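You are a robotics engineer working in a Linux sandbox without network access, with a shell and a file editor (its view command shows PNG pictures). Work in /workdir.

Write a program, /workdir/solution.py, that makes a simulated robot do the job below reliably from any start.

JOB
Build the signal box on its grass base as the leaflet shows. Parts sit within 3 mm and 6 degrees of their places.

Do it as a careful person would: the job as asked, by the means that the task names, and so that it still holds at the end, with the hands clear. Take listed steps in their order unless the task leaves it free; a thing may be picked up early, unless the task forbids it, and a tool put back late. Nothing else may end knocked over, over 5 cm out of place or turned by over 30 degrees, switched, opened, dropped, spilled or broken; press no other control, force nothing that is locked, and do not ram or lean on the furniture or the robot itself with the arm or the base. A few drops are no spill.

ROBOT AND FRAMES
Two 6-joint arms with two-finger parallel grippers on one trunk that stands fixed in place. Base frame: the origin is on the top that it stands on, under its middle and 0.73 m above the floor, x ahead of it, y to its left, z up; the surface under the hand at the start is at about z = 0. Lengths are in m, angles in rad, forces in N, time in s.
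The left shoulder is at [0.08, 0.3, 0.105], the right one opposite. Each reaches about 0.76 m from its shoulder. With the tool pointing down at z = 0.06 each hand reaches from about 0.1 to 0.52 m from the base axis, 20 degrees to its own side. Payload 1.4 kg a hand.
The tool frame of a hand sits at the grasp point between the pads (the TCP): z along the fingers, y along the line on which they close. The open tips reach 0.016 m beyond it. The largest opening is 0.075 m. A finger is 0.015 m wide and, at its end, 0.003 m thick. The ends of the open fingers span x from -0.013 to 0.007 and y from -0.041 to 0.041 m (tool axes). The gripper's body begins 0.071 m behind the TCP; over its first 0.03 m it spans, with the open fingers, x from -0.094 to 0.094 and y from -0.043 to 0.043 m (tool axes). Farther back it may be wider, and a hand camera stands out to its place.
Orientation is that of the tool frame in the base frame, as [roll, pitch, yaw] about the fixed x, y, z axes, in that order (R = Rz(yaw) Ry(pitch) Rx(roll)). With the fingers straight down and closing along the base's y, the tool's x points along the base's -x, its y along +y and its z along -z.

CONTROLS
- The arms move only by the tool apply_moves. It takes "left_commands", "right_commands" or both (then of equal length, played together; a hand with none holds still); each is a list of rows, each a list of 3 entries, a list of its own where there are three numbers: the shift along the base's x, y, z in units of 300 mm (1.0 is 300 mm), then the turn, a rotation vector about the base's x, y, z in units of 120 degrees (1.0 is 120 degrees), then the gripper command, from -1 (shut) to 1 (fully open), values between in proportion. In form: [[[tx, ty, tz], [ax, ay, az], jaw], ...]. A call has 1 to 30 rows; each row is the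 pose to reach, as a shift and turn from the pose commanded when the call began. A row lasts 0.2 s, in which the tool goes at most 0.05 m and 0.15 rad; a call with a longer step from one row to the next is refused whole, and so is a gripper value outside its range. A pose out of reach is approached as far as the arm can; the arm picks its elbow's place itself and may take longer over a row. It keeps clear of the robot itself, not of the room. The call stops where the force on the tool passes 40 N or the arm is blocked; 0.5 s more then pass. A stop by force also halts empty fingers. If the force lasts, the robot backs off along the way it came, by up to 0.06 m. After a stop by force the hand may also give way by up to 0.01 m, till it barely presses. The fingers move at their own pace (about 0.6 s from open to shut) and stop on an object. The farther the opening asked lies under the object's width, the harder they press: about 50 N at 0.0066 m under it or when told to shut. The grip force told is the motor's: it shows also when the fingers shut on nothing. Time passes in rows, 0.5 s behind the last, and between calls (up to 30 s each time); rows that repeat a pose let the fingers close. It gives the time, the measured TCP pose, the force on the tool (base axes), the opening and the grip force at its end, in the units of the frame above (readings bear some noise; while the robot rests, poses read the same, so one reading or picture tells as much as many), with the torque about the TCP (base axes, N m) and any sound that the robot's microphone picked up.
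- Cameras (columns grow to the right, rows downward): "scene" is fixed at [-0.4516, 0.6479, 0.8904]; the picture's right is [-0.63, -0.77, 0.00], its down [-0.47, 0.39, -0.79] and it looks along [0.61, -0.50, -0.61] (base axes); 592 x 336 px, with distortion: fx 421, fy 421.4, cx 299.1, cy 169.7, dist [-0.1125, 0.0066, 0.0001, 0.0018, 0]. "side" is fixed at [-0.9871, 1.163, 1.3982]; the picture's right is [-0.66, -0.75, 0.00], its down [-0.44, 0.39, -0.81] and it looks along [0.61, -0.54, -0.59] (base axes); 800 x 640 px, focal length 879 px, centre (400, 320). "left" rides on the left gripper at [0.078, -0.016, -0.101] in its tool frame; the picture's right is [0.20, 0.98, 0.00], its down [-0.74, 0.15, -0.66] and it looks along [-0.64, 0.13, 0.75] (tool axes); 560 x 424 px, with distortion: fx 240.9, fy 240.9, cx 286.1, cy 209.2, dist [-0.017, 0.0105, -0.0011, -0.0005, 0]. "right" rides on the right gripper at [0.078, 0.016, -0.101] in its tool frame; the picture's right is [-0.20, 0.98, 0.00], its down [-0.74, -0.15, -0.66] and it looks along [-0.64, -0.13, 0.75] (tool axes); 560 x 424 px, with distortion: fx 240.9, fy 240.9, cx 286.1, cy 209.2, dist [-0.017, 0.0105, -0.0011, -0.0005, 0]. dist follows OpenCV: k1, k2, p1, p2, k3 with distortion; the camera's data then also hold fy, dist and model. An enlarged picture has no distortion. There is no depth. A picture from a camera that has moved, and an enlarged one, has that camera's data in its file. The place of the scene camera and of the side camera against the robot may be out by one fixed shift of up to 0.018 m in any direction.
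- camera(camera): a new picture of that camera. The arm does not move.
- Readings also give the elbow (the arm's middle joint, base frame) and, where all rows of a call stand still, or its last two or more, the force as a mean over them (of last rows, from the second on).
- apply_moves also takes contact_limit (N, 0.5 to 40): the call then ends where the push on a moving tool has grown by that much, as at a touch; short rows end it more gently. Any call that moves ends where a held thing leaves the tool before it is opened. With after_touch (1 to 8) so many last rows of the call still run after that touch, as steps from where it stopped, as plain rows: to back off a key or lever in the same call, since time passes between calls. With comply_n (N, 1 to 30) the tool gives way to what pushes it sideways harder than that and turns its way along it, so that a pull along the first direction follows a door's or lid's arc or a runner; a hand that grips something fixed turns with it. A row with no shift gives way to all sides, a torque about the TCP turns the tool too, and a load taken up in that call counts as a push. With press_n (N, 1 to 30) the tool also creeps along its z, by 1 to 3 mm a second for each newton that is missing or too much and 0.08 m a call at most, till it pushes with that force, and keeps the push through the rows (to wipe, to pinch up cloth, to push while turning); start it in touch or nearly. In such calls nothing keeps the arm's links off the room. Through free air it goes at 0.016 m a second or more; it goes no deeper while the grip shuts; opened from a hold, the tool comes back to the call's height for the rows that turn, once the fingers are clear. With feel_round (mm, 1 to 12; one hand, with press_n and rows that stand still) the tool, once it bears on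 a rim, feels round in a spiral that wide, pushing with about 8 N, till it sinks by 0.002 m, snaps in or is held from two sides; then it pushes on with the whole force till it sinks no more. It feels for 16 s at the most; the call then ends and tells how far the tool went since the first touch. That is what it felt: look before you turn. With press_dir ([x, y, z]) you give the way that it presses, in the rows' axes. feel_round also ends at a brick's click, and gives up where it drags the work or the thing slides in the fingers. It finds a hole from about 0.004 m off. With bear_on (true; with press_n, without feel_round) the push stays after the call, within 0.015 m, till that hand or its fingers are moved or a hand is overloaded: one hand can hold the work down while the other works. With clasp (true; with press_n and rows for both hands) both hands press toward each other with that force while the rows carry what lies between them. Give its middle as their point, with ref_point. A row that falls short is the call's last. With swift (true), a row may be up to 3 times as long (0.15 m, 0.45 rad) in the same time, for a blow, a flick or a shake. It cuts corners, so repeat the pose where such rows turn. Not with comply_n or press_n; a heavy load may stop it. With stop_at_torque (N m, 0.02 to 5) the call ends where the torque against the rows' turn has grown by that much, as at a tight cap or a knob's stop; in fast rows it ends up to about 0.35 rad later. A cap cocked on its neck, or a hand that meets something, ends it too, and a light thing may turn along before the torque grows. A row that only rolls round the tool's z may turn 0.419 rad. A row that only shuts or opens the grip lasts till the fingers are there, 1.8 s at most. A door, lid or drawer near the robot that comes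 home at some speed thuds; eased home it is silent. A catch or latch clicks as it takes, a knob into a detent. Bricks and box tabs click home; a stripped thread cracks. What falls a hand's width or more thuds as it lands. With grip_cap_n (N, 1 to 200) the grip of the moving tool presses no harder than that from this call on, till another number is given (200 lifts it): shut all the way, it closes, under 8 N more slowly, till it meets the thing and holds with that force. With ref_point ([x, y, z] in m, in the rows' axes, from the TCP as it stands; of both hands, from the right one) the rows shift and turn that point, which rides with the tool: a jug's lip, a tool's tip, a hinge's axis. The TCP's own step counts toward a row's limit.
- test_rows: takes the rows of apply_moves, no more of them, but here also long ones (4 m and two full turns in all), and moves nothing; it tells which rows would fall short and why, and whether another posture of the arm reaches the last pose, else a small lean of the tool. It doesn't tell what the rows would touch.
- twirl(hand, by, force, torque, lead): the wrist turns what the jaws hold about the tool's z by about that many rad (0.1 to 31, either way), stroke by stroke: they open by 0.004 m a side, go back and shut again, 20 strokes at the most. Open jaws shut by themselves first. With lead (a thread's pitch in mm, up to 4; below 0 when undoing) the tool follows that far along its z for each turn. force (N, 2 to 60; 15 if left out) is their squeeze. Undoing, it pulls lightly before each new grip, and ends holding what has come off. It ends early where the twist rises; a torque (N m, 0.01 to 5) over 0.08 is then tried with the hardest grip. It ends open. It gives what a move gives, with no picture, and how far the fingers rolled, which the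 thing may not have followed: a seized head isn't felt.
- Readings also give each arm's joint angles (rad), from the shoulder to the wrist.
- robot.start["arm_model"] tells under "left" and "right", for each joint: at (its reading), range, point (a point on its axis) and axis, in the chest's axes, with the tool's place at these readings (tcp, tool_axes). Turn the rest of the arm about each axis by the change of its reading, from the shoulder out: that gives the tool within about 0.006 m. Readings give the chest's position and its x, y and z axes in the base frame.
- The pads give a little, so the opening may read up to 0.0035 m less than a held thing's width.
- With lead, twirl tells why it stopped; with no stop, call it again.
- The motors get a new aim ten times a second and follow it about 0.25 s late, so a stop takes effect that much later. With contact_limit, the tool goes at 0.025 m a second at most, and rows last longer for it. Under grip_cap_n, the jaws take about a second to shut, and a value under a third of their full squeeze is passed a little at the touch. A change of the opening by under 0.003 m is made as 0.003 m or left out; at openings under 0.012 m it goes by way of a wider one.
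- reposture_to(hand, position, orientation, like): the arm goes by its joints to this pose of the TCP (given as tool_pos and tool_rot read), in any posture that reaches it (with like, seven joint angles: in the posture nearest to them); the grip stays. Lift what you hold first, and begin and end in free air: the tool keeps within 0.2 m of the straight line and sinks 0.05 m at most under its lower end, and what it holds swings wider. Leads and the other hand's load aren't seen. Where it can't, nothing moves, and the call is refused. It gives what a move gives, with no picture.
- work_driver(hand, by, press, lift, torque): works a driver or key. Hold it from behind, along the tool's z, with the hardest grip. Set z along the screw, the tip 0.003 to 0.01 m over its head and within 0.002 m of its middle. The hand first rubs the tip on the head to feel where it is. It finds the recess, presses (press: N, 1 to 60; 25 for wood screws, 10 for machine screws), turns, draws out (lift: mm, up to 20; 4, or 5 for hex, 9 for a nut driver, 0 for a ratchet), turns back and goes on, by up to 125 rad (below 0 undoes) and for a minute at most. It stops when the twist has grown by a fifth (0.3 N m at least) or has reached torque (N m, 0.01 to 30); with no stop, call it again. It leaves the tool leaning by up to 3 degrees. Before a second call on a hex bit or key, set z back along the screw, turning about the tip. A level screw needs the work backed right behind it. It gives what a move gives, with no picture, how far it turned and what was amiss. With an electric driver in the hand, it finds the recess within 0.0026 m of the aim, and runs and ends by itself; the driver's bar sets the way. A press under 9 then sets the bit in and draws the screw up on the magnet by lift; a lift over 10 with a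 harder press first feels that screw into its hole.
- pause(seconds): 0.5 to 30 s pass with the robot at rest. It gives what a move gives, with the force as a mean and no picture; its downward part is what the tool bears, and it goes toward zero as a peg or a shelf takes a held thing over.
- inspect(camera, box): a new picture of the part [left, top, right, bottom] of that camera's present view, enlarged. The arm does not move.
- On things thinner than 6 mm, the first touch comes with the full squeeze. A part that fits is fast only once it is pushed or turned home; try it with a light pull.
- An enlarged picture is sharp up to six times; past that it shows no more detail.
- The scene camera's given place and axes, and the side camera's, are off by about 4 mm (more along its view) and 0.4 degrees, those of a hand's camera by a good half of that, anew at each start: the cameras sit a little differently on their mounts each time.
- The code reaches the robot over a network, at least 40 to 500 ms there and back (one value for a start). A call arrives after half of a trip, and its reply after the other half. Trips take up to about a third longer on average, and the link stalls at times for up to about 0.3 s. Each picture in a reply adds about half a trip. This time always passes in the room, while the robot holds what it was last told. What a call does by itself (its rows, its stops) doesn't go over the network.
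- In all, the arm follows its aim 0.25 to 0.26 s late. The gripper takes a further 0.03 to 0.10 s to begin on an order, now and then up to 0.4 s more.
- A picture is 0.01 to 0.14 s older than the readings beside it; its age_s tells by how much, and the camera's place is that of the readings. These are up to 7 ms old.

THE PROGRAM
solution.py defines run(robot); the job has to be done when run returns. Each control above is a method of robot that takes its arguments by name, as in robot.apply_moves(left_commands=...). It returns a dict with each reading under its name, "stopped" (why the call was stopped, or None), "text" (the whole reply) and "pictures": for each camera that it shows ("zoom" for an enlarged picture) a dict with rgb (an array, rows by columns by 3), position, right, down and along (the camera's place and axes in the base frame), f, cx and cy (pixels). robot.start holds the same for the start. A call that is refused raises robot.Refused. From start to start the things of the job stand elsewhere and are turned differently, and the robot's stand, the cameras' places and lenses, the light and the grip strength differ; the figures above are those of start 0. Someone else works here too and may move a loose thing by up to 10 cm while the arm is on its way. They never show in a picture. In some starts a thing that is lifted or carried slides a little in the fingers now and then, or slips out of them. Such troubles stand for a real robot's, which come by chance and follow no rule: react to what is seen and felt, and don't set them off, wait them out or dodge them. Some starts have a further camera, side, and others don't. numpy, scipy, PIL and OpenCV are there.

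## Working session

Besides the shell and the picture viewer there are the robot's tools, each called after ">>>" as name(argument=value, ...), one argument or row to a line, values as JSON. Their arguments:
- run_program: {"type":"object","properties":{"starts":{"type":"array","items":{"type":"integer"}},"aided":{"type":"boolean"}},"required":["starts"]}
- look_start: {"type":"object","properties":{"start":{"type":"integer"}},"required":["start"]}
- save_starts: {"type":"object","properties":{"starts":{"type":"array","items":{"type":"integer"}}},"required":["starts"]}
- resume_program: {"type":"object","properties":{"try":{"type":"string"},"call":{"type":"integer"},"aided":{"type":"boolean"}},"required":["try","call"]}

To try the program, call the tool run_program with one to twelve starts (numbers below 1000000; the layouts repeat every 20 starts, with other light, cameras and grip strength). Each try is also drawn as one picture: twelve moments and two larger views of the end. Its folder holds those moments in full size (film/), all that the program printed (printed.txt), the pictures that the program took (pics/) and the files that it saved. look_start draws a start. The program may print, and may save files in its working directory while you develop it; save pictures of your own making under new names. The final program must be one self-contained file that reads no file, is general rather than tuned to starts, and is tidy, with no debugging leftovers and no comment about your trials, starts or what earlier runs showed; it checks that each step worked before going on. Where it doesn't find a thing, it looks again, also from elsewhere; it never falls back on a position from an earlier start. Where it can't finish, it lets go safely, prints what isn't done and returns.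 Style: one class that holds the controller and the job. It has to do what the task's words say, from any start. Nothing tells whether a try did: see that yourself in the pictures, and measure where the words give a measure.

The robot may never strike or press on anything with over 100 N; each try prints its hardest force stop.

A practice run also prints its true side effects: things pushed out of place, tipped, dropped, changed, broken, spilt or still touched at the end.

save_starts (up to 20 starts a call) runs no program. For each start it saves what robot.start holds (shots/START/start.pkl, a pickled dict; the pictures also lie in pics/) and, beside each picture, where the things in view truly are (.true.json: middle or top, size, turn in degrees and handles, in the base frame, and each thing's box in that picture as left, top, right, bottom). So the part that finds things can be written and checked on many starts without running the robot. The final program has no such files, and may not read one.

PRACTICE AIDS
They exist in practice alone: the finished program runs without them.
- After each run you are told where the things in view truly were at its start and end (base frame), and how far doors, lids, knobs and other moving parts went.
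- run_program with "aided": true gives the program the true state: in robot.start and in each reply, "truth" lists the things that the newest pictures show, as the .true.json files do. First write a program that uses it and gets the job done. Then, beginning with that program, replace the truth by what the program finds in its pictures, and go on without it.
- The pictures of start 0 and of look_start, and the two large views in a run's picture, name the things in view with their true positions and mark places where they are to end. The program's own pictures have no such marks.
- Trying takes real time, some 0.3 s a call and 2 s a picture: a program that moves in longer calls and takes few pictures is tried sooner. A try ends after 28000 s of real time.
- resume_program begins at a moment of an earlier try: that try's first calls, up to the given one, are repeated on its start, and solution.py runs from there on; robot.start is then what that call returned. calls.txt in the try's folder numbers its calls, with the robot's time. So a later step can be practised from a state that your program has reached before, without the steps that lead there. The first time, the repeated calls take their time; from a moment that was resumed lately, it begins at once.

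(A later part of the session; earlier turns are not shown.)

```bash
cd /workdir; grep -E "^--|base|board|leaflet" lst.txt | cut -c1-260; for n in stove butt chimney staircase "glazed" slate; do grep "$n" lst.txt; done
```

```text
-- 0 [0.3997, 0.2963, 0.1301] [0.3993, -0.2973, 0.1305] {'scene': ((336, 592), [-0.45, 0.65, 0.89], 421.0), 'right': ((424, 560), [0.32, -0.28, 0.23], 240.9), 'left': ((424, 560), [0.32, 0.28, 0.23], 240.9), 'side': ((640, 800), [-0.99, 1.16, 1.4], 879.2)}
   signal box base          [0.298, -0.044, 0.035] [0.204, 0.132, 0.07] -161.0 0 [0.0, 0.07] 
   signal box leaflet       [0.628, -0.07, 0.133] [0.42, 0.193, 0.265] -89.0 0 [0.0, 0.265] 
   signal box roof board    [0.333, -0.328, 0.013] [0.25, 0.31, 0.026] -88.0 0 [0.0, 0.026] 
   signal box wall board    [0.334, 0.235, 0.013] [0.25, 0.31, 0.026] -90.0 0 [0.0, 0.026] 
-- 1 [0.1789, 0.529, 0.1336] [0.3993, -0.2961, 0.1332] {'scene': ((336, 592), [0.56, 0.79, 0.72], 375.2), 'right': ((424, 560), [0.32, -0.28, 0.23], 240.9), 'left': ((424, 560), [0.1, 0.51, 0.23], 240.9), 'side': ((640, 800), [-0.02, 0.02, 1.07], 693.4)}
   signal box base          [0.282, 0.075, 0.035] [0.204, 0.132, 0.07] -5.0 0 [0.0, 0.07] 
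   signal box roof board    [0.284, -0.165, 0.013] [0.25, 0.31, 0.026] -90.0 0 [0.0, 0.026] 
   signal box wall board    [0.284, 0.385, 0.013] [0.25, 0.31, 0.026] -90.0 0 [0.0, 0.026] 
-- 2 [0.3993, 0.2966, 0.13] [0.3992, -0.2976, 0.1309] {'scene': ((336, 592), [0.09, 0.58, 0.77], 346.4), 'right': ((424, 560), [0.32, -0.28, 0.23], 240.9), 'left': ((424, 560), [0.32, 0.28, 0.23], 240.9), 'side': ((640, 800), [-0.59, 1.06, 1.01], 879.2)}
   signal box base          [0.341, -0.046, 0.035] [0.204, 0.132, 0.07] -158.0 0 [0.0, 0.07] 
   signal box leaflet       [0.618, -0.015, 0.133] [0.42, 0.193, 0.265] -90.0 0 [0.0, 0.265] 
   signal box roof board    [0.337, -0.327, 0.013] [0.25, 0.31, 0.026] -90.0 0 [0.0, 0.026] 
   signal box wall board    [0.334, 0.235, 0.013] [0.25, 0.31, 0.026] -90.0 0 [0.0, 0.026] 
-- 3 [0.399, 0.2963, 0.1196] [0.4, -0.2967, 0.1306] {'scene': ((336, 592), [-0.15, 0.8, 0.96], 421.0), 'right': ((424, 560), [0.32, -0.28, 0.23], 240.9), 'left': ((424, 560), [0.32, 0.28, 0.22], 240.9), 'side': ((640, 800), [-0.13, -0.51, 0.84], 683.7)}
   signal box base          [0.258, -0.019, 0.035] [0.204, 0.132, 0.07] 1.0 0 [0.0, 0.07] 
   signal box leaflet       [0.628, -0.048, 0.133] [0.42, 0.193, 0.265] -91.0 0 [0.0, 0.265] 
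   signal box roof board    [0.312, -0.347, 0.013] [0.25, 0.31, 0.026] -102.0 0 [0.0, 0.026] 
   signal box wall board    [0.334, 0.235, 0.013] [0.25, 0.31, 0.026] -90.0 0 [0.0, 0.026] 
-- 4 [0.3997, 0.2964, 0.1301] [0.3996, -0.2965, 0.1306] {'scene': ((336, 592), [-0.03, 0.65, 0.62], 360.7), 'right': ((424, 560), [0.32, -0.28, 0.23], 240.9), 'left': ((424, 560), [0.32, 0.28, 0.23], 240.9), 'side': ((640, 800), [-1.05, 1.24, 1.24], 879.2)}
   signal box base          [0.287, -0.056, 0.035] [0.204, 0.132, 0.07] 10.0 0 [0.0, 0.07] 
   signal box leaflet       [0.622, -0.043, 0.133] [0.42, 0.193, 0.265] -90.0 0 [0.0, 0.265] 
   signal box roof board    [0.321, -0.331, 0.013] [0.25, 0.31, 0.026] -100.0 0 [0.0, 0.026] 
   signal box wall board    [0.334, 0.235, 0.013] [0.25, 0.31, 0.026] -90.0 0 [0.0, 0.026] 
-- 5 [0.3996, 0.2963, 0.1162] [0.3996, -0.2968, 0.1308] {'scene': ((336, 592), [0.46, 0.76, 1.09], 421.0), 'right': ((424, 560), [0.32, -0.28, 0.23], 240.9), 'left': ((424, 560), [0.32, 0.28, 0.22], 240.9), 'side': ((640, 800), [-0.06, -0.13, 1.38], 879.2)}
   signal box base          [0.332, -0.047, 0.035] [0.204, 0.132, 0.07] 156.0 0 [0.0, 0.07] 
   signal box leaflet       [0.618, 0.048, 0.133] [0.42, 0.193, 0.265] -94.0 0 [0.0, 0.265] 
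   signal box roof board    [0.333, -0.314, 0.013] [0.25, 0.31, 0.026] -91.0 0 [0.0, 0.026] 
   signal box wall board    [0.334, 0.235, 0.013] [0.25, 0.31, 0.026] -90.0 0 [0.0, 0.026] 
-- 6 [0.3997, 0.2965, 0.1303] [0.3994, -0.297, 0.131] {'scene': ((336, 592), [-0.07, 0.48, 0.92], 340.2), 'right': ((424, 560), [0.32, -0.28, 0.23], 240.9), 'left': ((424, 560), [0.32, 0.28, 0.23], 240.9), 'side': ((640, 800), [-0.04, -0.12, 1.01], 664.9)}
   signal box base          [0.248, 0.103, 0.035] [0.204, 0.132, 0.07] -72.0 0 [0.0, 0.07] 
   signal box leaflet       [0.615, 0.121, 0.133] [0.42, 0.193, 0.265] -92.0 0 [0.0, 0.265] 
   signal box roof board    [0.328, -0.179, 0.013] [0.25, 0.31, 0.026] -87.0 0 [0.0, 0.026] 
   signal box wall board    [0.337, 0.39, 0.013] [0.25, 0.31, 0.026] -92.0 0 [0.0, 0.026] 
-- 7 [0.3993, 0.2966, 0.1319] [0.3998, -0.2972, 0.1307] {'scene': ((336, 592), [0.5, -0.19, 1.02], 340.0), 'right': ((424, 560), [0.32, -0.28, 0.23], 240.9), 'left': ((424, 560), [0.32, 0.28, 0.23], 240.9), 'side': ((640, 800), [-0.58, 0.69, 0.54], 879.2)}
   signal box base          [0.267, -0.133, 0.035] [0.204, 0.132, 0.07] -111.0 0 [0.0, 0.07] 
   signal box leaflet       [0.621, -0.171, 0.133] [0.42, 0.193, 0.265] -91.0 0 [0.0, 0.265] 
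   signal box roof board    [0.334, -0.415, 0.013] [0.25, 0.31, 0.026] -90.0 0 [0.0, 0.026] 
   signal box wall board    [0.334, 0.135, 0.013] [0.25, 0.31, 0.026] -90.0 0 [0.0, 0.026] 
-- 8 [0.399, 0.2963, 0.1302] [0.3995, -0.2969, 0.1308] {'scene': ((336, 592), [-0.11, 0.62, 0.63], 379.7), 'right': ((424, 560), [0.32, -0.28, 0.23], 240.9), 'left': ((424, 560), [0.32, 0.28, 0.23], 240.9), 'side': ((640, 800), [0.03, 0.03, 1.05], 696.0)}
   signal box base          [0.244, -0.049, 0.035] [0.204, 0.132, 0.07] -35.0 0 [0.0, 0.07] 
   signal box leaflet       [0.609, -0.1, 0.133] [0.42, 0.193, 0.265] -91.0 0 [0.0, 0.265] 
   signal box roof board    [0.324, -0.319, 0.013] [0.25, 0.31, 0.026] -89.0 0 [0.0, 0.026] 
   signal box wall board    [0.334, 0.235, 0.013] [0.25, 0.31, 0.026] -90.0 0 [0.0, 0.026] 
-- 9 [0.3992, 0.2968, 0.1305] [0.3991, -0.2968, 0.1308] {'scene': ((336, 592), [-0.43, 0.99, 1.33], 421.0), 'right': ((424, 560), [0.32, -0.28, 0.23], 240.9), 'left': ((424, 560), [0.32, 0.28, 0.23], 240.9), 'side': ((640, 800), [-0.11, 0.56, 0.81], 727.0)}
   signal box base          [0.315, 0.061, 0.035] [0.204, 0.132, 0.07] -170.0 0 [0.0, 0.07] 
   signal box leaflet       [0.613, 0.058, 0.133] [0.42, 0.193, 0.265] -88.0 0 [0.0, 0.265] 
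   signal box roof board    [0.334, -0.215, 0.013] [0.25, 0.31, 0.026] -90.0 0 [0.0, 0.026] 
   signal box wall board    [0.332, 0.341, 0.013] [0.25, 0.31, 0.026] -88.0 0 [0.0, 0.026] 
-- 10 [0.3991, 0.2966, 0.1298] [0.3994, -0.2966, 0.1306] {'scene': ((336, 592), [-0.11, 0.6, 0.63], 374.4), 'right': ((424, 560), [0.32, -0.28, 0.23], 240.9), 'left': ((424, 560), [0.32, 0.28, 0.23], 240.9), 'side': ((640, 800), [0.07, 0.07, 1.03], 678.0)}
   signal box base          [0.282, -0.028, 0.035] [0.204, 0.132, 0.07] -161.0 0 [0.0, 0.07] 
   signal box leaflet       [0.618, -0.131, 0.133] [0.42, 0.193, 0.265] -93.0 0 [0.0, 0.265] 
   signal box roof board    [0.334, -0.315, 0.013] [0.25, 0.31, 0.026] -90.0 0 [0.0, 0.026] 
   signal box wall board    [0.334, 0.235, 0.013] [0.25, 0.31, 0.026] -90.0 0 [0.0, 0.026] 
-- 11 [0.3996, 0.2968, 0.1298] [0.3995, -0.2961, 0.1306] {'scene': ((336, 592), [-0.25, 0.63, 1.14], 421.0), 'right': ((424, 560), [0.32, -0.28, 0.23], 240.9), 'left': ((424, 560), [0.32, 0.28, 0.23], 240.9), 'side': ((640, 800), [0.31, 0.6, 0.87], 656.6)}
   signal box base          [0.36, 0.032, 0.035] [0.204, 0.132, 0.07] 161.0 0 [0.0, 0.07] 
   signal box leaflet       [0.628, -0.003, 0.133] [0.42, 0.193, 0.265] -91.0 0 [0.0, 0.265] 
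   signal box roof board    [0.334, -0.222, 0.013] [0.25, 0.31, 0.026] -90.0 0 [0.0, 0.026] 
   signal box wall board    [0.334, 0.335, 0.013] [0.25, 0.31, 0.026] -90.0 0 [0.0, 0.026] 
-- 12 [0.3996, 0.2965, 0.1143] [0.3998, -0.2967, 0.1308] {'scene': ((336, 592), [0.04, 0.66, 0.64], 352.5), 'right': ((424, 560), [0.32, -0.28, 0.23], 240.9), 'left': ((424, 560), [0.32, 0.28, 0.21], 240.9), 'side': ((640, 800), [-0.05, 0.1, 1.0], 680.2)}
   signal box base          [0.24, -0.044, 0.035] [0.204, 0.132, 0.07] -134.0 0 [0.0, 0.07] 
   signal box leaflet       [0.624, -0.02, 0.133] [0.42, 0.193, 0.265] -93.0 0 [0.0, 0.265] 
   signal box roof board    [0.334, -0.315, 0.013] [0.25, 0.31, 0.026] -90.0 0 [0.0, 0.026] 
   signal box wall board    [0.33, 0.237, 0.013] [0.25, 0.31, 0.026] -95.0 0 [0.0, 0.026] 
-- 13 [0.3999, 0.2965, 0.1369] [0.3996, -0.2971, 0.1306] {'scene': ((336, 592), [-0.08, -0.26, 0.93], 326.6), 'right': ((424, 560), [0.32, -0.28, 0.23], 240.9), 'left': ((424, 560), [0.32, 0.28, 0.24], 240.9), 'side': ((640, 800), [0.23, 0.85, 1.21], 879.2)}
   signal box base          [0.354, 0.165, 0.035] [0.204, 0.132, 0.07] -90.0 0 [0.0, 0.07] 
   signal box leaflet       [0.619, 0.127, 0.133] [0.42, 0.193, 0.265] -92.0 0 [0.0, 0.265] 
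   signal box roof board    [0.334, -0.115, 0.013] [0.25, 0.31, 0.026] -90.0 0 [0.0, 0.026] 
   signal box wall board    [0.333, 0.44, 0.013] [0.25, 0.31, 0.026] -86.0 0 [0.0, 0.026] 
-- 14 [0.3994, 0.2966, 0.1301] [0.4001, -0.2972, 0.1307] {'scene': ((336, 592), [0.08, 0.61, 0.76], 339.1), 'right': ((424, 560), [0.32, -0.28, 0.23], 240.9), 'left': ((424, 560), [0.32, 0.28, 0.23], 240.9), 'side': ((640, 800), [-0.08, 1.16, 1.25], 879.2)}
   signal box base          [0.267, -0.052, 0.035] [0.204, 0.132, 0.07] -131.0 0 [0.0, 0.07] 
   signal box leaflet       [0.613, -0.036, 0.133] [0.42, 0.193, 0.265] -89.0 0 [0.0, 0.265] 
   signal box roof board    [0.334, -0.315, 0.013] [0.25, 0.31, 0.026] -90.0 0 [0.0, 0.026] 
   signal box wall board    [0.333, 0.249, 0.013] [0.25, 0.31, 0.026] -89.0 0 [0.0, 0.026] 
-- 15 [0.3994, 0.2963, 0.1312] [0.3992, -0.2967, 0.1307] {'scene': ((336, 592), [0.34, 0.6, 0.87], 335.5), 'right': ((424, 560), [0.32, -0.28, 0.23], 240.9), 'left': ((424, 560), [0.32, 0.28, 0.23], 240.9), 'side': ((640, 800), [0.09, -0.06, 1.04], 751.1)}
   signal box base          [0.372, 0.066, 0.035] [0.204, 0.132, 0.07] 81.0 0 [0.0, 0.07] 
   signal box leaflet       [0.61, 0.086, 0.133] [0.42, 0.193, 0.265] -88.0 0 [0.0, 0.265] 
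   signal box roof board    [0.331, -0.231, 0.013] [0.25, 0.31, 0.026] -90.0 0 [0.0, 0.026] 
   signal box wall board    [0.334, 0.335, 0.013] [0.25, 0.31, 0.026] -90.0 0 [0.0, 0.026] 
-- 16 [0.3971, 0.2966, 0.1317] [0.3997, -0.2969, 0.1305] {'scene': ((336, 592), [-0.44, 1.02, 1.2], 421.0), 'right': ((424, 560), [0.32, -0.28, 0.23], 240.9), 'left': ((424, 560), [0.32, 0.28, 0.23], 240.9), 'side': ((640, 800), [0.41, 0.63, 0.74], 672.4)}
   signal box base          [0.356, -0.037, 0.035] [0.204, 0.132, 0.07] 9.0 0 [0.0, 0.07] 
   signal box leaflet       [0.619, -0.103, 0.133] [0.42, 0.193, 0.265] -90.0 0 [0.0, 0.265] 
   signal box roof board    [0.336, -0.325, 0.013] [0.25, 0.31, 0.026] -91.0 0 [0.0, 0.026] 
   signal box wall board    [0.329, 0.242, 0.013] [0.25, 0.31, 0.026] -93.0 0 [0.0, 0.026] 
-- 17 [0.3993, 0.2963, 0.1308] [0.3997, -0.2967, 0.1309] {'scene': ((336, 592), [-0.27, 1.25, 1.27], 421.0), 'right': ((424, 560), [0.32, -0.28, 0.23], 240.9), 'left': ((424, 560), [0.32, 0.28, 0.23], 240.9), 'side': ((640, 800), [-0.16, 0.51, 0.87], 745.1)}
   signal box base          [0.369, 0.175, 0.035] [0.204, 0.132, 0.07] 178.0 0 [0.0, 0.07] 
   signal box leaflet       [0.622, 0.143, 0.133] [0.42, 0.193, 0.265] -87.0 0 [0.0, 0.265] 
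   signal box roof board    [0.338, -0.115, 0.013] [0.25, 0.31, 0.026] -89.0 0 [0.0, 0.026] 
   signal box wall board    [0.332, 0.441, 0.013] [0.25, 0.31, 0.026] -93.0 0 [0.0, 0.026] 
-- 18 [0.1572, 0.5371, 0.1298] [0.3987, -0.2967, 0.1308] {'scene': ((336, 592), [0.3, 1.17, 1.47], 421.0), 'right': ((424, 560), [0.32, -0.28, 0.23], 240.9), 'left': ((424, 560), [0.08, 0.52, 0.23], 240.9), 'side': ((640, 800), [-0.22, 1.46, 1.05], 879.2)}
   signal box base          [0.239, 0.122, 0.035] [0.204, 0.132, 0.07] -180.0 0 [0.0, 0.07] 
   signal box roof board    [0.33, -0.157, 0.013] [0.25, 0.31, 0.026] -89.0 0 [0.0, 0.026] 
   signal box wall board    [0.334, 0.435, 0.013] [0.25, 0.31, 0.026] -90.0 0 [0.0, 0.026] 
-- 19 [0.3996, 0.297, 0.1353] [0.3993, -0.2967, 0.1309] {'scene': ((336, 592), [-0.52, 0.98, 1.3], 421.0), 'right': ((424, 560), [0.32, -0.28, 0.23], 240.9), 'left': ((424, 560), [0.32, 0.28, 0.24], 240.9), 'side': ((640, 800), [0.32, 1.18, 0.77], 879.2)}
   signal box base          [0.316, 0.104, 0.035] [0.204, 0.132, 0.07] -180.0 0 [0.0, 0.07] 
   signal box leaflet       [0.614, 0.182, 0.133] [0.42, 0.193, 0.265] -90.0 0 [0.0, 0.265] 
   signal box roof board    [0.334, -0.165, 0.013] [0.25, 0.31, 0.026] -90.0 0 [0.0, 0.026] 
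   signal box wall board    [0.334, 0.385, 0.013] [0.25, 0.31, 0.026] -90.0 0 [0.0, 0.026] 
   iron stove               [0.327, 0.345, 0.025] [0.015, 0.015, 0.033] -27.0 0 [0.008, 0.041] 
   iron stove               [0.155, 0.136, 0.017] [0.015, 0.015, 0.033] 164.0 0 [0.0, 0.033] 
   iron stove               [0.234, 0.155, 0.025] [0.015, 0.015, 0.033] -90.0 0 [0.008, 0.041] 
   iron stove               [0.235, 0.313, 0.025] [0.015, 0.015, 0.033] -92.0 0 [0.008, 0.041] 
   iron stove               [0.154, 0.136, 0.017] [0.015, 0.015, 0.033] 90.0 0 [0.0, 0.033] 
   iron stove               [0.157, 0.175, 0.017] [0.015, 0.015, 0.033] 71.0 0 [0.0, 0.033] 
   iron stove               [0.235, 0.258, 0.025] [0.015, 0.015, 0.033] -88.0 0 [0.008, 0.041] 
   iron stove               [0.153, 0.152, 0.017] [0.015, 0.015, 0.033] -92.0 0 [0.0, 0.033] 
   iron stove               [0.29, 0.184, 0.017] [0.015, 0.015, 0.033] 2.0 0 [0.0, 0.033] 
   iron stove               [0.223, 0.167, 0.025] [0.015, 0.015, 0.033] -95.0 0 [0.008, 0.041] 
   iron stove               [0.238, 0.354, 0.025] [0.015, 0.015, 0.033] -86.0 0 [0.008, 0.041] 
   iron stove               [0.234, 0.167, 0.025] [0.015, 0.015, 0.033] -89.0 0 [0.008, 0.041] 
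   iron stove               [0.156, 0.271, 0.017] [0.015, 0.015, 0.033] 0.0 0 [0.0, 0.033] 
   iron stove               [0.238, 0.085, 0.017] [0.015, 0.015, 0.033] -174.0 0 [0.0, 0.033] 
   iron stove               [0.228, 0.366, 0.025] [0.015, 0.015, 0.033] -93.0 0 [0.008, 0.041] 
   iron stove               [0.132, 0.392, 0.017] [0.015, 0.015, 0.033] -22.0 0 [0.0, 0.033] 
   iron stove               [0.3, 0.234, 0.017] [0.015, 0.015, 0.033] 172.0 0 [0.0, 0.033] 
   water butt               [0.271, -0.443, 0.021] [0.019, 0.019, 0.026] 151.0 0 [0.008, 0.034] 
   water butt               [0.138, -0.195, 0.021] [0.019, 0.019, 0.026] 64.0 0 [0.008, 0.034] 
   water butt               [0.195, -0.391, 0.021] [0.019, 0.019, 0.026] 115.0 0 [0.008, 0.034] 
   water butt               [0.173, -0.443, 0.021] [0.019, 0.019, 0.026] -117.0 0 [0.008, 0.034] 
   water butt               [0.181, -0.417, 0.021] [0.019, 0.019, 0.026] -14.0 0 [0.008, 0.034] 
   water butt               [0.198, -0.392, 0.021] [0.019, 0.019, 0.026] 148.0 0 [0.008, 0.034] 
   water butt               [0.15, -0.226, 0.01] [0.019, 0.019, 0.026] 149.0 90 [0.0, 0.019] 
   water butt               [0.106, -0.468, 0.013] [0.019, 0.019, 0.026] 88.0 0 [0.0, 0.026] 
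   water butt               [0.132, -0.456, 0.013] [0.019, 0.019, 0.026] -122.0 0 [0.0, 0.026] 
   water butt               [0.256, -0.329, 0.021] [0.019, 0.019, 0.026] 88.0 0 [0.008, 0.034] 
   water butt               [0.166, -0.242, 0.013] [0.019, 0.019, 0.026] -23.0 0 [0.0, 0.026] 
   water butt               [0.108, -0.15, 0.013] [0.019, 0.019, 0.026] -8.0 0 [0.0, 0.026] 
   water butt               [0.168, -0.468, 0.01] [0.019, 0.019, 0.026] -22.0 90 [-0.004, 0.023] 
   water butt               [0.124, -0.185, 0.013] [0.019, 0.019, 0.026] 7.0 0 [0.0, 0.026] 
   water butt               [0.183, -0.408, 0.021] [0.019, 0.019, 0.026] 72.0 0 [0.008, 0.034] 
   water butt               [0.151, -0.224, 0.01] [0.019, 0.019, 0.026] -89.0 90 [-0.004, 0.023] 
   water butt               [0.128, -0.466, 0.013] [0.019, 0.019, 0.026] -84.0 0 [0.0, 0.026] 
   water butt               [0.228, -0.29, 0.013] [0.019, 0.019, 0.026] 170.0 0 [0.0, 0.026] 
   water butt               [0.107, -0.093, 0.013] [0.019, 0.019, 0.026] -15.0 0 [0.0, 0.026] 
   water butt               [0.126, -0.087, 0.013] [0.019, 0.019, 0.026] -28.0 0 [0.0, 0.026] 
   brick chimney            [0.428, -0.366, 0.027] [0.014, 0.014, 0.038] 160.0 0 [0.008, 0.046] 
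   brick chimney            [0.45, -0.269, 0.019] [0.014, 0.014, 0.038] 180.0 0 [0.0, 0.038] 
   brick chimney            [0.435, -0.325, 0.027] [0.014, 0.014, 0.038] -118.0 0 [0.008, 0.046] 
   brick chimney            [0.405, -0.206, 0.007] [0.014, 0.014, 0.038] -99.0 90 [0.0, 0.014] 
   brick chimney            [0.398, -0.24, 0.027] [0.014, 0.014, 0.038] -142.0 0 [0.008, 0.046] 
   brick chimney            [0.364, -0.47, 0.007] [0.014, 0.014, 0.038] 132.0 90 [0.0, 0.014] 
   brick chimney            [0.355, -0.323, 0.007] [0.014, 0.014, 0.038] -14.0 90 [0.0, 0.014] 
   brick chimney            [0.393, -0.259, 0.007] [0.014, 0.014, 0.038] -20.0 90 [0.0, 0.014] 
   brick chimney            [0.277, -0.423, 0.027] [0.014, 0.014, 0.038] -111.0 0 [0.008, 0.046] 
   brick chimney            [0.353, -0.374, 0.007] [0.014, 0.014, 0.038] -47.0 90 [0.0, 0.014] 
   brick chimney            [0.392, -0.171, 0.007] [0.014, 0.014, 0.038] -30.0 90 [0.0, 0.014] 
   brick chimney            [0.307, -0.368, 0.007] [0.014, 0.014, 0.038] -51.0 90 [0.0, 0.014] 
   brick chimney            [0.395, -0.369, 0.027] [0.014, 0.014, 0.038] 83.0 0 [0.008, 0.046] 
   brick chimney            [0.501, -0.183, 0.019] [0.014, 0.014, 0.038] 98.0 0 [0.0, 0.038] 
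   brick chimney            [0.337, -0.436, 0.027] [0.014, 0.014, 0.038] -115.0 0 [0.008, 0.046] 
   brick chimney            [0.495, -0.289, 0.019] [0.014, 0.014, 0.038] 91.0 0 [0.0, 0.038] 
   brick chimney            [0.307, -0.446, 0.027] [0.014, 0.014, 0.038] -6.0 0 [0.008, 0.046] 
   brick chimney            [0.425, -0.259, 0.007] [0.014, 0.014, 0.038] -159.0 90 [0.0, 0.014] 
   brick chimney            [0.451, -0.207, 0.027] [0.014, 0.014, 0.038] 61.0 0 [0.008, 0.046] 
   brick chimney            [0.287, -0.246, 0.027] [0.014, 0.014, 0.038] 34.0 0 [0.008, 0.046] 
   brick staircase          [0.407, -0.414, 0.047] [0.022, 0.086, 0.078] -88.0 0 [0.008, 0.086] 
   brick staircase          [0.354, -0.253, 0.047] [0.022, 0.086, 0.078] -90.0 0 [0.008, 0.086] 
   brick staircase          [0.407, -0.415, 0.047] [0.022, 0.086, 0.078] -90.0 0 [0.008, 0.086] 
   brick staircase          [0.362, -0.448, 0.047] [0.022, 0.086, 0.078] -102.0 0 [0.008, 0.086] 
   brick staircase          [0.375, -0.43, 0.047] [0.022, 0.086, 0.078] -100.0 0 [0.008, 0.086] 
   brick staircase          [0.402, -0.403, 0.047] [0.022, 0.086, 0.078] -91.0 0 [0.008, 0.086] 
   brick staircase          [0.403, -0.263, 0.047] [0.022, 0.086, 0.078] -87.0 0 [0.008, 0.086] 
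   brick staircase          [0.404, -0.503, 0.047] [0.022, 0.086, 0.078] -90.0 0 [0.008, 0.086] 
   brick staircase          [0.396, -0.405, 0.047] [0.022, 0.086, 0.078] -89.0 0 [0.008, 0.086] 
   brick staircase          [0.404, -0.303, 0.047] [0.022, 0.086, 0.078] -90.0 0 [0.008, 0.086] 
   brick staircase          [0.404, -0.403, 0.047] [0.022, 0.086, 0.078] -90.0 0 [0.008, 0.086] 
   brick staircase          [0.404, -0.311, 0.047] [0.022, 0.086, 0.078] -90.0 0 [0.008, 0.086] 
   brick staircase          [0.404, -0.403, 0.047] [0.022, 0.086, 0.078] -90.0 0 [0.008, 0.086] 
   brick staircase          [0.404, -0.203, 0.047] [0.022, 0.086, 0.078] -90.0 0 [0.008, 0.086] 
   brick staircase          [0.404, -0.403, 0.047] [0.022, 0.086, 0.078] -90.0 0 [0.008, 0.086] 
   brick staircase          [0.401, -0.319, 0.047] [0.022, 0.086, 0.078] -90.0 0 [0.008, 0.086] 
   brick staircase          [0.404, -0.415, 0.047] [0.022, 0.086, 0.078] -91.0 0 [0.008, 0.086] 
   brick staircase          [0.41, -0.202, 0.047] [0.022, 0.086, 0.078] -89.0 0 [0.008, 0.086] 
   brick staircase          [0.401, -0.244, 0.047] [0.022, 0.086, 0.078] -89.0 0 [0.008, 0.086] 
   brick staircase          [0.404, -0.253, 0.047] [0.022, 0.086, 0.078] -90.0 0 [0.008, 0.086] 
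   glazed cabin             [0.399, -0.263, 0.03] [0.124, 0.076, 0.044] -26.0 0 [0.008, 0.052] 
   glazed cabin             [0.346, -0.106, 0.03] [0.124, 0.076, 0.044] 141.0 0 [0.008, 0.052] 
   glazed cabin             [0.415, -0.246, 0.03] [0.124, 0.076, 0.044] 167.0 0 [0.008, 0.052] 
   glazed cabin             [0.41, -0.357, 0.03] [0.124, 0.076, 0.044] -99.0 0 [0.008, 0.052] 
   glazed cabin             [0.394, -0.343, 0.03] [0.124, 0.076, 0.044] -161.0 0 [0.008, 0.052] 
   glazed cabin             [0.405, -0.234, 0.03] [0.124, 0.076, 0.044] -39.0 0 [0.008, 0.052] 
   glazed cabin             [0.43, -0.095, 0.03] [0.124, 0.076, 0.044] -88.0 0 [0.008, 0.052] 
   glazed cabin             [0.414, -0.424, 0.03] [0.124, 0.076, 0.044] -5.0 0 [0.008, 0.052] 
   glazed cabin             [0.398, -0.275, 0.03] [0.124, 0.076, 0.044] -92.0 0 [0.008, 0.052] 
   glazed cabin             [0.409, -0.173, 0.03] [0.124, 0.076, 0.044] -93.0 0 [0.008, 0.052] 
   glazed cabin             [0.409, -0.273, 0.03] [0.124, 0.076, 0.044] -93.0 0 [0.008, 0.052] 
   glazed cabin             [0.383, -0.164, 0.03] [0.124, 0.076, 0.044] 99.0 0 [0.008, 0.052] 
   glazed cabin             [0.406, -0.242, 0.03] [0.124, 0.076, 0.044] -5.0 0 [0.008, 0.052] 
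   glazed cabin             [0.43, -0.08, 0.03] [0.124, 0.076, 0.044] 97.0 0 [0.008, 0.052] 
   glazed cabin             [0.405, -0.305, 0.03] [0.124, 0.076, 0.044] -115.0 0 [0.008, 0.052] 
   glazed cabin             [0.407, -0.189, 0.03] [0.124, 0.076, 0.044] -93.0 0 [0.008, 0.052] 
   glazed cabin             [0.412, -0.285, 0.03] [0.124, 0.076, 0.044] -94.0 0 [0.008, 0.052] 
   glazed cabin             [0.416, -0.003, 0.03] [0.124, 0.076, 0.044] -7.0 0 [0.008, 0.052] 
   glazed cabin             [0.405, -0.114, 0.03] [0.124, 0.076, 0.044] -92.0 0 [0.008, 0.052] 
   glazed cabin             [0.409, -0.123, 0.03] [0.124, 0.076, 0.044] -93.0 0 [0.008, 0.052] 
   slate roof               [0.242, -0.288, 0.028] [0.136, 0.088, 0.04] -171.0 0 [0.008, 0.048] 
   slate roof               [0.202, -0.089, 0.028] [0.136, 0.088, 0.04] 90.0 0 [0.008, 0.048] 
   slate roof               [0.251, -0.262, 0.028] [0.136, 0.088, 0.04] 16.0 0 [0.008, 0.048] 
   slate roof               [0.278, -0.291, 0.028] [0.136, 0.088, 0.04] -126.0 0 [0.008, 0.048] 
   slate roof               [0.246, -0.248, 0.028] [0.136, 0.088, 0.04] -172.0 0 [0.008, 0.048] 
   slate roof               [0.245, -0.258, 0.028] [0.136, 0.088, 0.04] 5.0 0 [0.008, 0.048] 
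   slate roof               [0.254, -0.144, 0.028] [0.136, 0.088, 0.04] -83.0 0 [0.008, 0.048] 
   slate roof               [0.244, -0.468, 0.028] [0.136, 0.088, 0.04] -107.0 0 [0.008, 0.048] 
   slate roof               [0.251, -0.281, 0.028] [0.136, 0.088, 0.04] -85.0 0 [0.008, 0.048] 
   slate roof               [0.279, -0.205, 0.028] [0.136, 0.088, 0.04] 6.0 0 [0.008, 0.048] 
   slate roof               [0.26, -0.373, 0.028] [0.136, 0.088, 0.04] 45.0 0 [0.008, 0.048] 
   slate roof               [0.243, -0.202, 0.028] [0.136, 0.088, 0.04] 59.0 0 [0.008, 0.048] 
   slate roof               [0.262, -0.275, 0.028] [0.136, 0.088, 0.04] -86.0 0 [0.008, 0.048] 
   slate roof               [0.28, -0.103, 0.028] [0.136, 0.088, 0.04] 6.0 0 [0.008, 0.048] 
   slate roof               [0.262, -0.275, 0.028] [0.136, 0.088, 0.04] -86.0 0 [0.008, 0.048] 
   slate roof               [0.273, -0.163, 0.028] [0.136, 0.088, 0.04] 58.0 0 [0.008, 0.048] 
   slate roof               [0.27, -0.259, 0.028] [0.136, 0.088, 0.04] -136.0 0 [0.008, 0.048] 
   slate roof               [0.261, -0.135, 0.028] [0.136, 0.088, 0.04] -109.0 0 [0.008, 0.048] 
   slate roof               [0.271, -0.119, 0.028] [0.136, 0.088, 0.04] -31.0 0 [0.008, 0.048] 
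   slate roof               [0.274, -0.088, 0.028] [0.136, 0.088, 0.04] 17.0 0 [0.008, 0.048] 
```

View /workdir/pics/scene0.png

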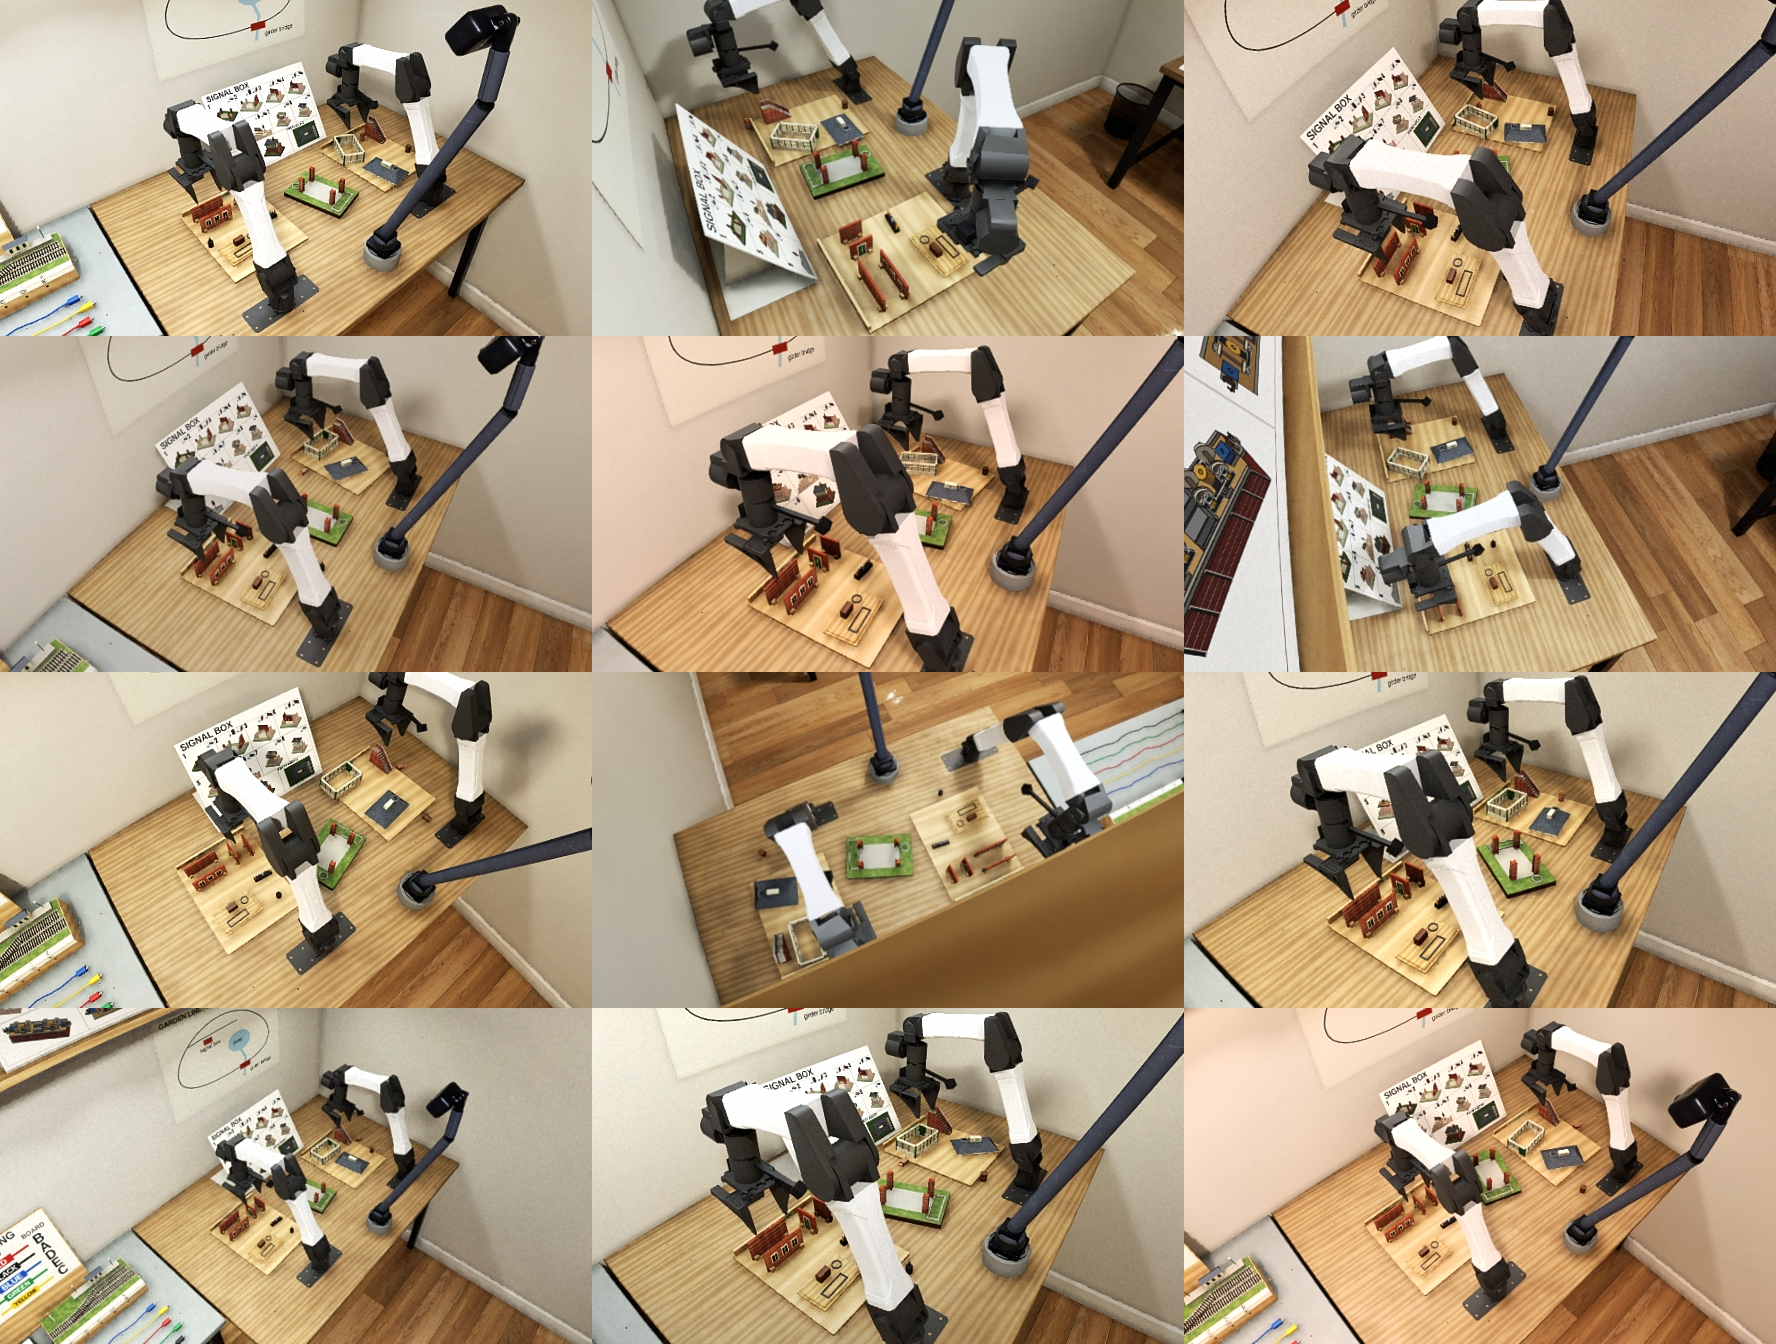

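View /workdir/pics/scene1.png

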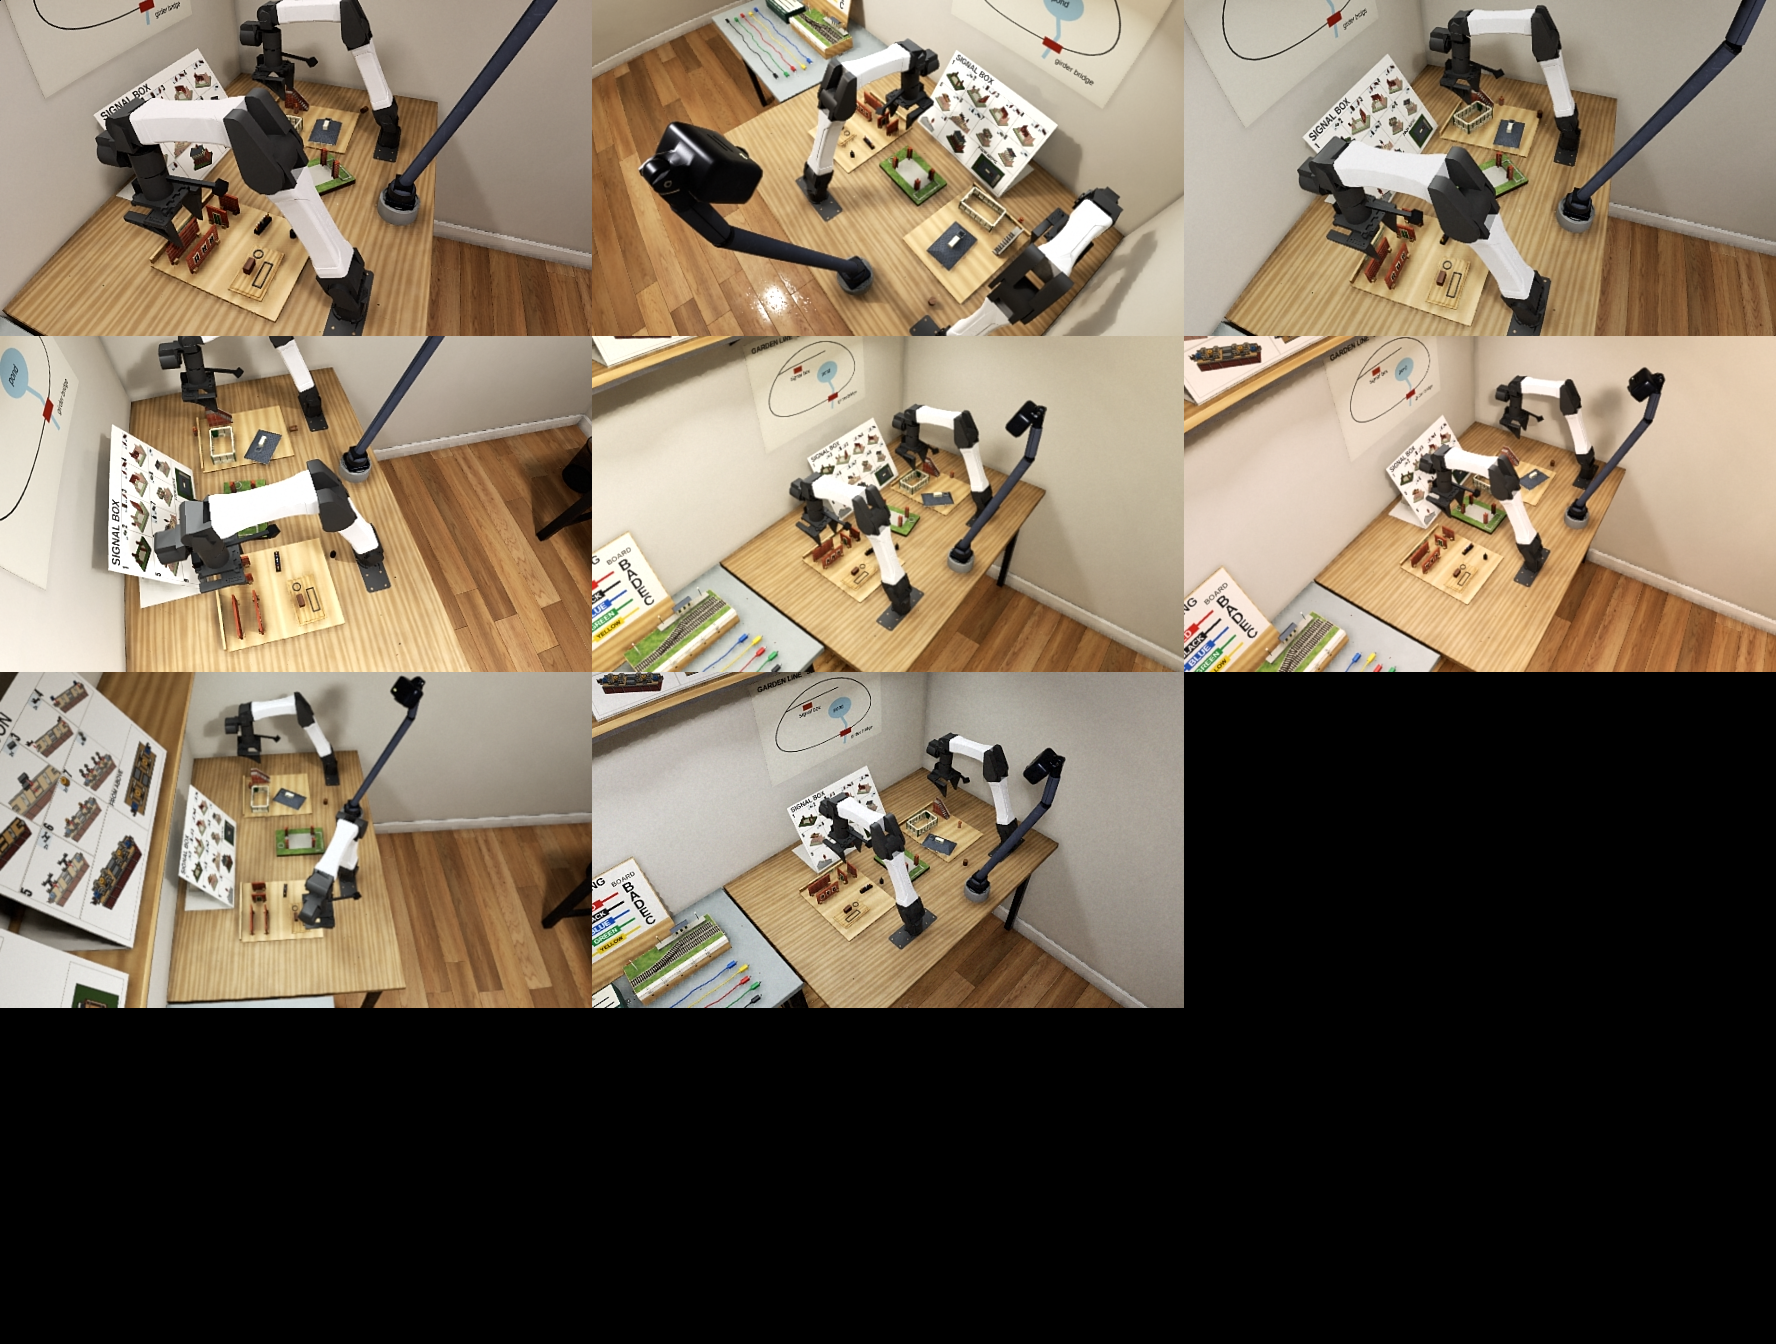

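```bash
cd /workdir; cat > solution.py <<'E'
import numpy as np, cv2, time, os, sys
def run(robot):
    print(os.getcwd(), sys.version, os.cpu_count())
    print([a for a in dir(robot) if not a.startswith('_')])
    print(robot.start.keys())
    print(robot.start.get('truth'))
    for i,b in enumerate([[330,20,650,300],[350,50,483,157],[450,70,583,177],[520,110,653,217],[330,110,463,217],[400,140,533,247],[470,190,603,297],[370,290,520,440]]):
        r=robot.inspect(camera='side',box=b)
        p=r['pictures']['zoom']
        print(p['rgb'].shape,{k:v for k,v in p.items() if k!='rgb'})
    print(r['text'])
    r=robot.apply_moves(left_commands=[[[0,0,0.1],[0,0,0],1]],right_commands=[[[0,0,0.1],[0,0,0],1]])
    print(r['text']); print(r.keys(), r['pictures'].keys())
    print(r.get('truth'))
E
```

```text
(no output)
```

>>> run_program(
  starts=[1],
  aided=true,
)

```text
start 1: the program ran to its end; ended at 4 s after 9 calls; force stops 0; side effects: none; picture: runs/003_start1/film.png
truly, at the start (base frame, m): signal box base middle [0.282, 0.075, 0.035], turned -5.0 degrees; brick staircase middle [0.354, -0.253, 0.047], turned -90.0 degrees; window wall middle [0.339, 0.437, 0.035], turned -90.0 degrees; long plain wall middle [0.392, 0.437, 0.035], turned -90.0 degrees; door wall middle [0.364, 0.343, 0.035], turned 0.0 degrees; short plain wall middle [0.364, 0.293, 0.035], turned 0.0 degrees; cabin floor middle [0.212, 0.427, 0.025], turned -87.0 degrees; lever frame middle [0.262, 0.307, 0.023], turned -96.0 degrees; glazed cabin middle [0.346, -0.106, 0.03], turned 141.0 degrees; slate roof middle [0.202, -0.089, 0.028], turned 90.0 degrees; brick chimney middle [0.45, -0.269, 0.019], turned 180.0 degrees; water butt middle [0.138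, -0.195, 0.021], turned 64.0 degrees; signal box roof board middle [0.284, -0.165, 0.013], turned -90.0 degrees; signal box wall board middle [0.284, 0.385, 0.013], turned -90.0 degrees; green plug middle [0.214, 0.854, 0.007], turned -90.0 degrees; yellow plug middle [0.298, 0.848, 0.007], turned -90.0 degrees
truly, at the end (base frame, m): signal box base middle [0.282, 0.075, 0.035], turned -5.0 degrees; brick staircase middle [0.354, -0.253, 0.047], turned -90.0 degrees; window wall middle [0.339, 0.437, 0.035], turned -90.0 degrees; long plain wall middle [0.392, 0.437, 0.035], turned -90.0 degrees; door wall middle [0.364, 0.343, 0.035], turned 0.0 degrees; short plain wall middle [0.364, 0.293, 0.035], turned 0.0 degrees; cabin floor middle [0.212, 0.427, 0.025], turned -87.0 degrees; lever frame middle [0.262, 0.307, 0.023], turned -96.0 degrees; glazed cabin middle [0.346, -0.106, 0.03], turned 141.0 degrees; slate roof middle [0.202, -0.089, 0.028], turned 90.0 degrees; brick chimney middle [0.45, -0.269, 0.019], turned 180.0 degrees; water butt middle [0.138, -0.195, 0.021], turned 64.0 degrees; signal box roof board middle [0.284, -0.165, 0.013], turned -90.0 degrees; signal box wall board middle [0.284, 0.385, 0.013], turned -90.0 degrees; green plug middle [0.214, 0.854, 0.007], turned -90.0 degrees; yellow plug middle [0.298, 0.848, 0.007], turned -90.0 degrees
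e arm can', "left joints allow a turn about the tool's z of", "right joints allow a turn about the tool's z of", 'chest position', 'chest axes', 'truth', 'pictures']) dict_keys([])
[{'name': 'signal box base', 'centre': [0.282, 0.075, 0.035], 'size': [0.204, 0.132, 0.07], 'yaw': -5.0, 'tilt': 0, 'foot_top_z': [0.0, 0.07]}, {'name': 'brick staircase', 'centre': [0.354, -0.253, 0.047], 'size': [0.022, 0.086, 0.078], 'yaw': -90.0, 'tilt': 0, 'foot_top_z': [0.008, 0.086]}, {'name': 'window wall', 'centre': [0.339, 0.437, 0.035], 'size': [0.103, 0.005, 0.054], 'yaw': -90.0, 'tilt': 0, 'foot_top_z': [0.008, 0.062]}, {'name': 'long plain wall', 'centre': [0.392, 0.437, 0.035], 'size': [0.103, 0.005, 0.054], 'yaw': -90.0, 'tilt': 0, 'foot_top_z': [0.008, 0.062]}, {'name': 'door wall', 'centre': [0.364, 0.343, 0.035], 'size': [0.055, 0.005, 0.054], 'yaw': 0.0, 'tilt': 0, 'foot_top_z': [0.008, 0.062]}, {'name': 'short plain wall', 'centre': [0.364, 0.293, 0.035], 'size': [0.055, 0.005, 0.054], 'yaw': 0.0, 'tilt': 0, 'foot_top_z': [0.008, 0.062]}, {'name': 'cabin floor', 'centre': [0.212, 0.427, 0.025], 'size': [0.124, 0.076, 0.033], 'yaw': -87.0, 'tilt': 0, 'foot_top_z': [0.008, 0.041]}, {'name': 'lever frame', 'centre': [0.262, 0.307, 0.023], 'size': [0.056, 0.014, 0.03], 'yaw': -96.0, 'tilt': 0, 'foot_top_z': [0.008, 0.038]}, {'name': 'glazed cabin', 'centre': [0.346, -0.106, 0.03], 'size': [0.124, 0.076, 0.044], 'yaw': 141.0, 'tilt': 0, 'foot_top_z': [0.008, 0.052]}, {'name': 'slate roof', 'centre': [0.202, -0.089, 0.028], 'size': [0.136, 0.088, 0.04], 'yaw': 90.0, 'tilt': 0, 'foot_top_z': [0.008, 0.048]}, {'name': 'brick chimney', 'centre': [0.45, -0.269, 0.019], 'size': [0.014, 0.014, 0.038], 'yaw': 180.0, 'tilt': 0, 'foot_top_z': [0.0, 0.038]}, {'name': 'water butt', 'centre':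 [0.138, -0.195, 0.021], 'size': [0.019, 0.019, 0.026], 'yaw': 64.0, 'tilt': 0, 'foot_top_z': [0.008, 0.034]}, {'name': 'signal box roof board', 'centre': [0.284, -0.165, 0.013], 'size': [0.25, 0.31, 0.026], 'yaw': -90.0, 'tilt': 0, 'foot_top_z': [0.0, 0.026]}, {'name': 'signal box wall board', 'centre': [0.284, 0.385, 0.013], 'size': [0.25, 0.31, 0.026], 'yaw': -90.0, 'tilt': 0, 'foot_top_z': [0.0, 0.026]}, {'name': 'green plug', 'centre': [0.214, 0.854, 0.007], 'size': [0.014, 0.014, 0.046], 'yaw': -90.0, 'tilt': 90, 'foot_top_z': [0.0, 0.014]}, {'name': 'yellow plug', 'centre': [0.298, 0.848, 0.007], 'size': [0.014, 0.014, 0.046], 'yaw': -90.0, 'tilt': 90, 'foot_top_z': [0.0, 0.014]}]
```

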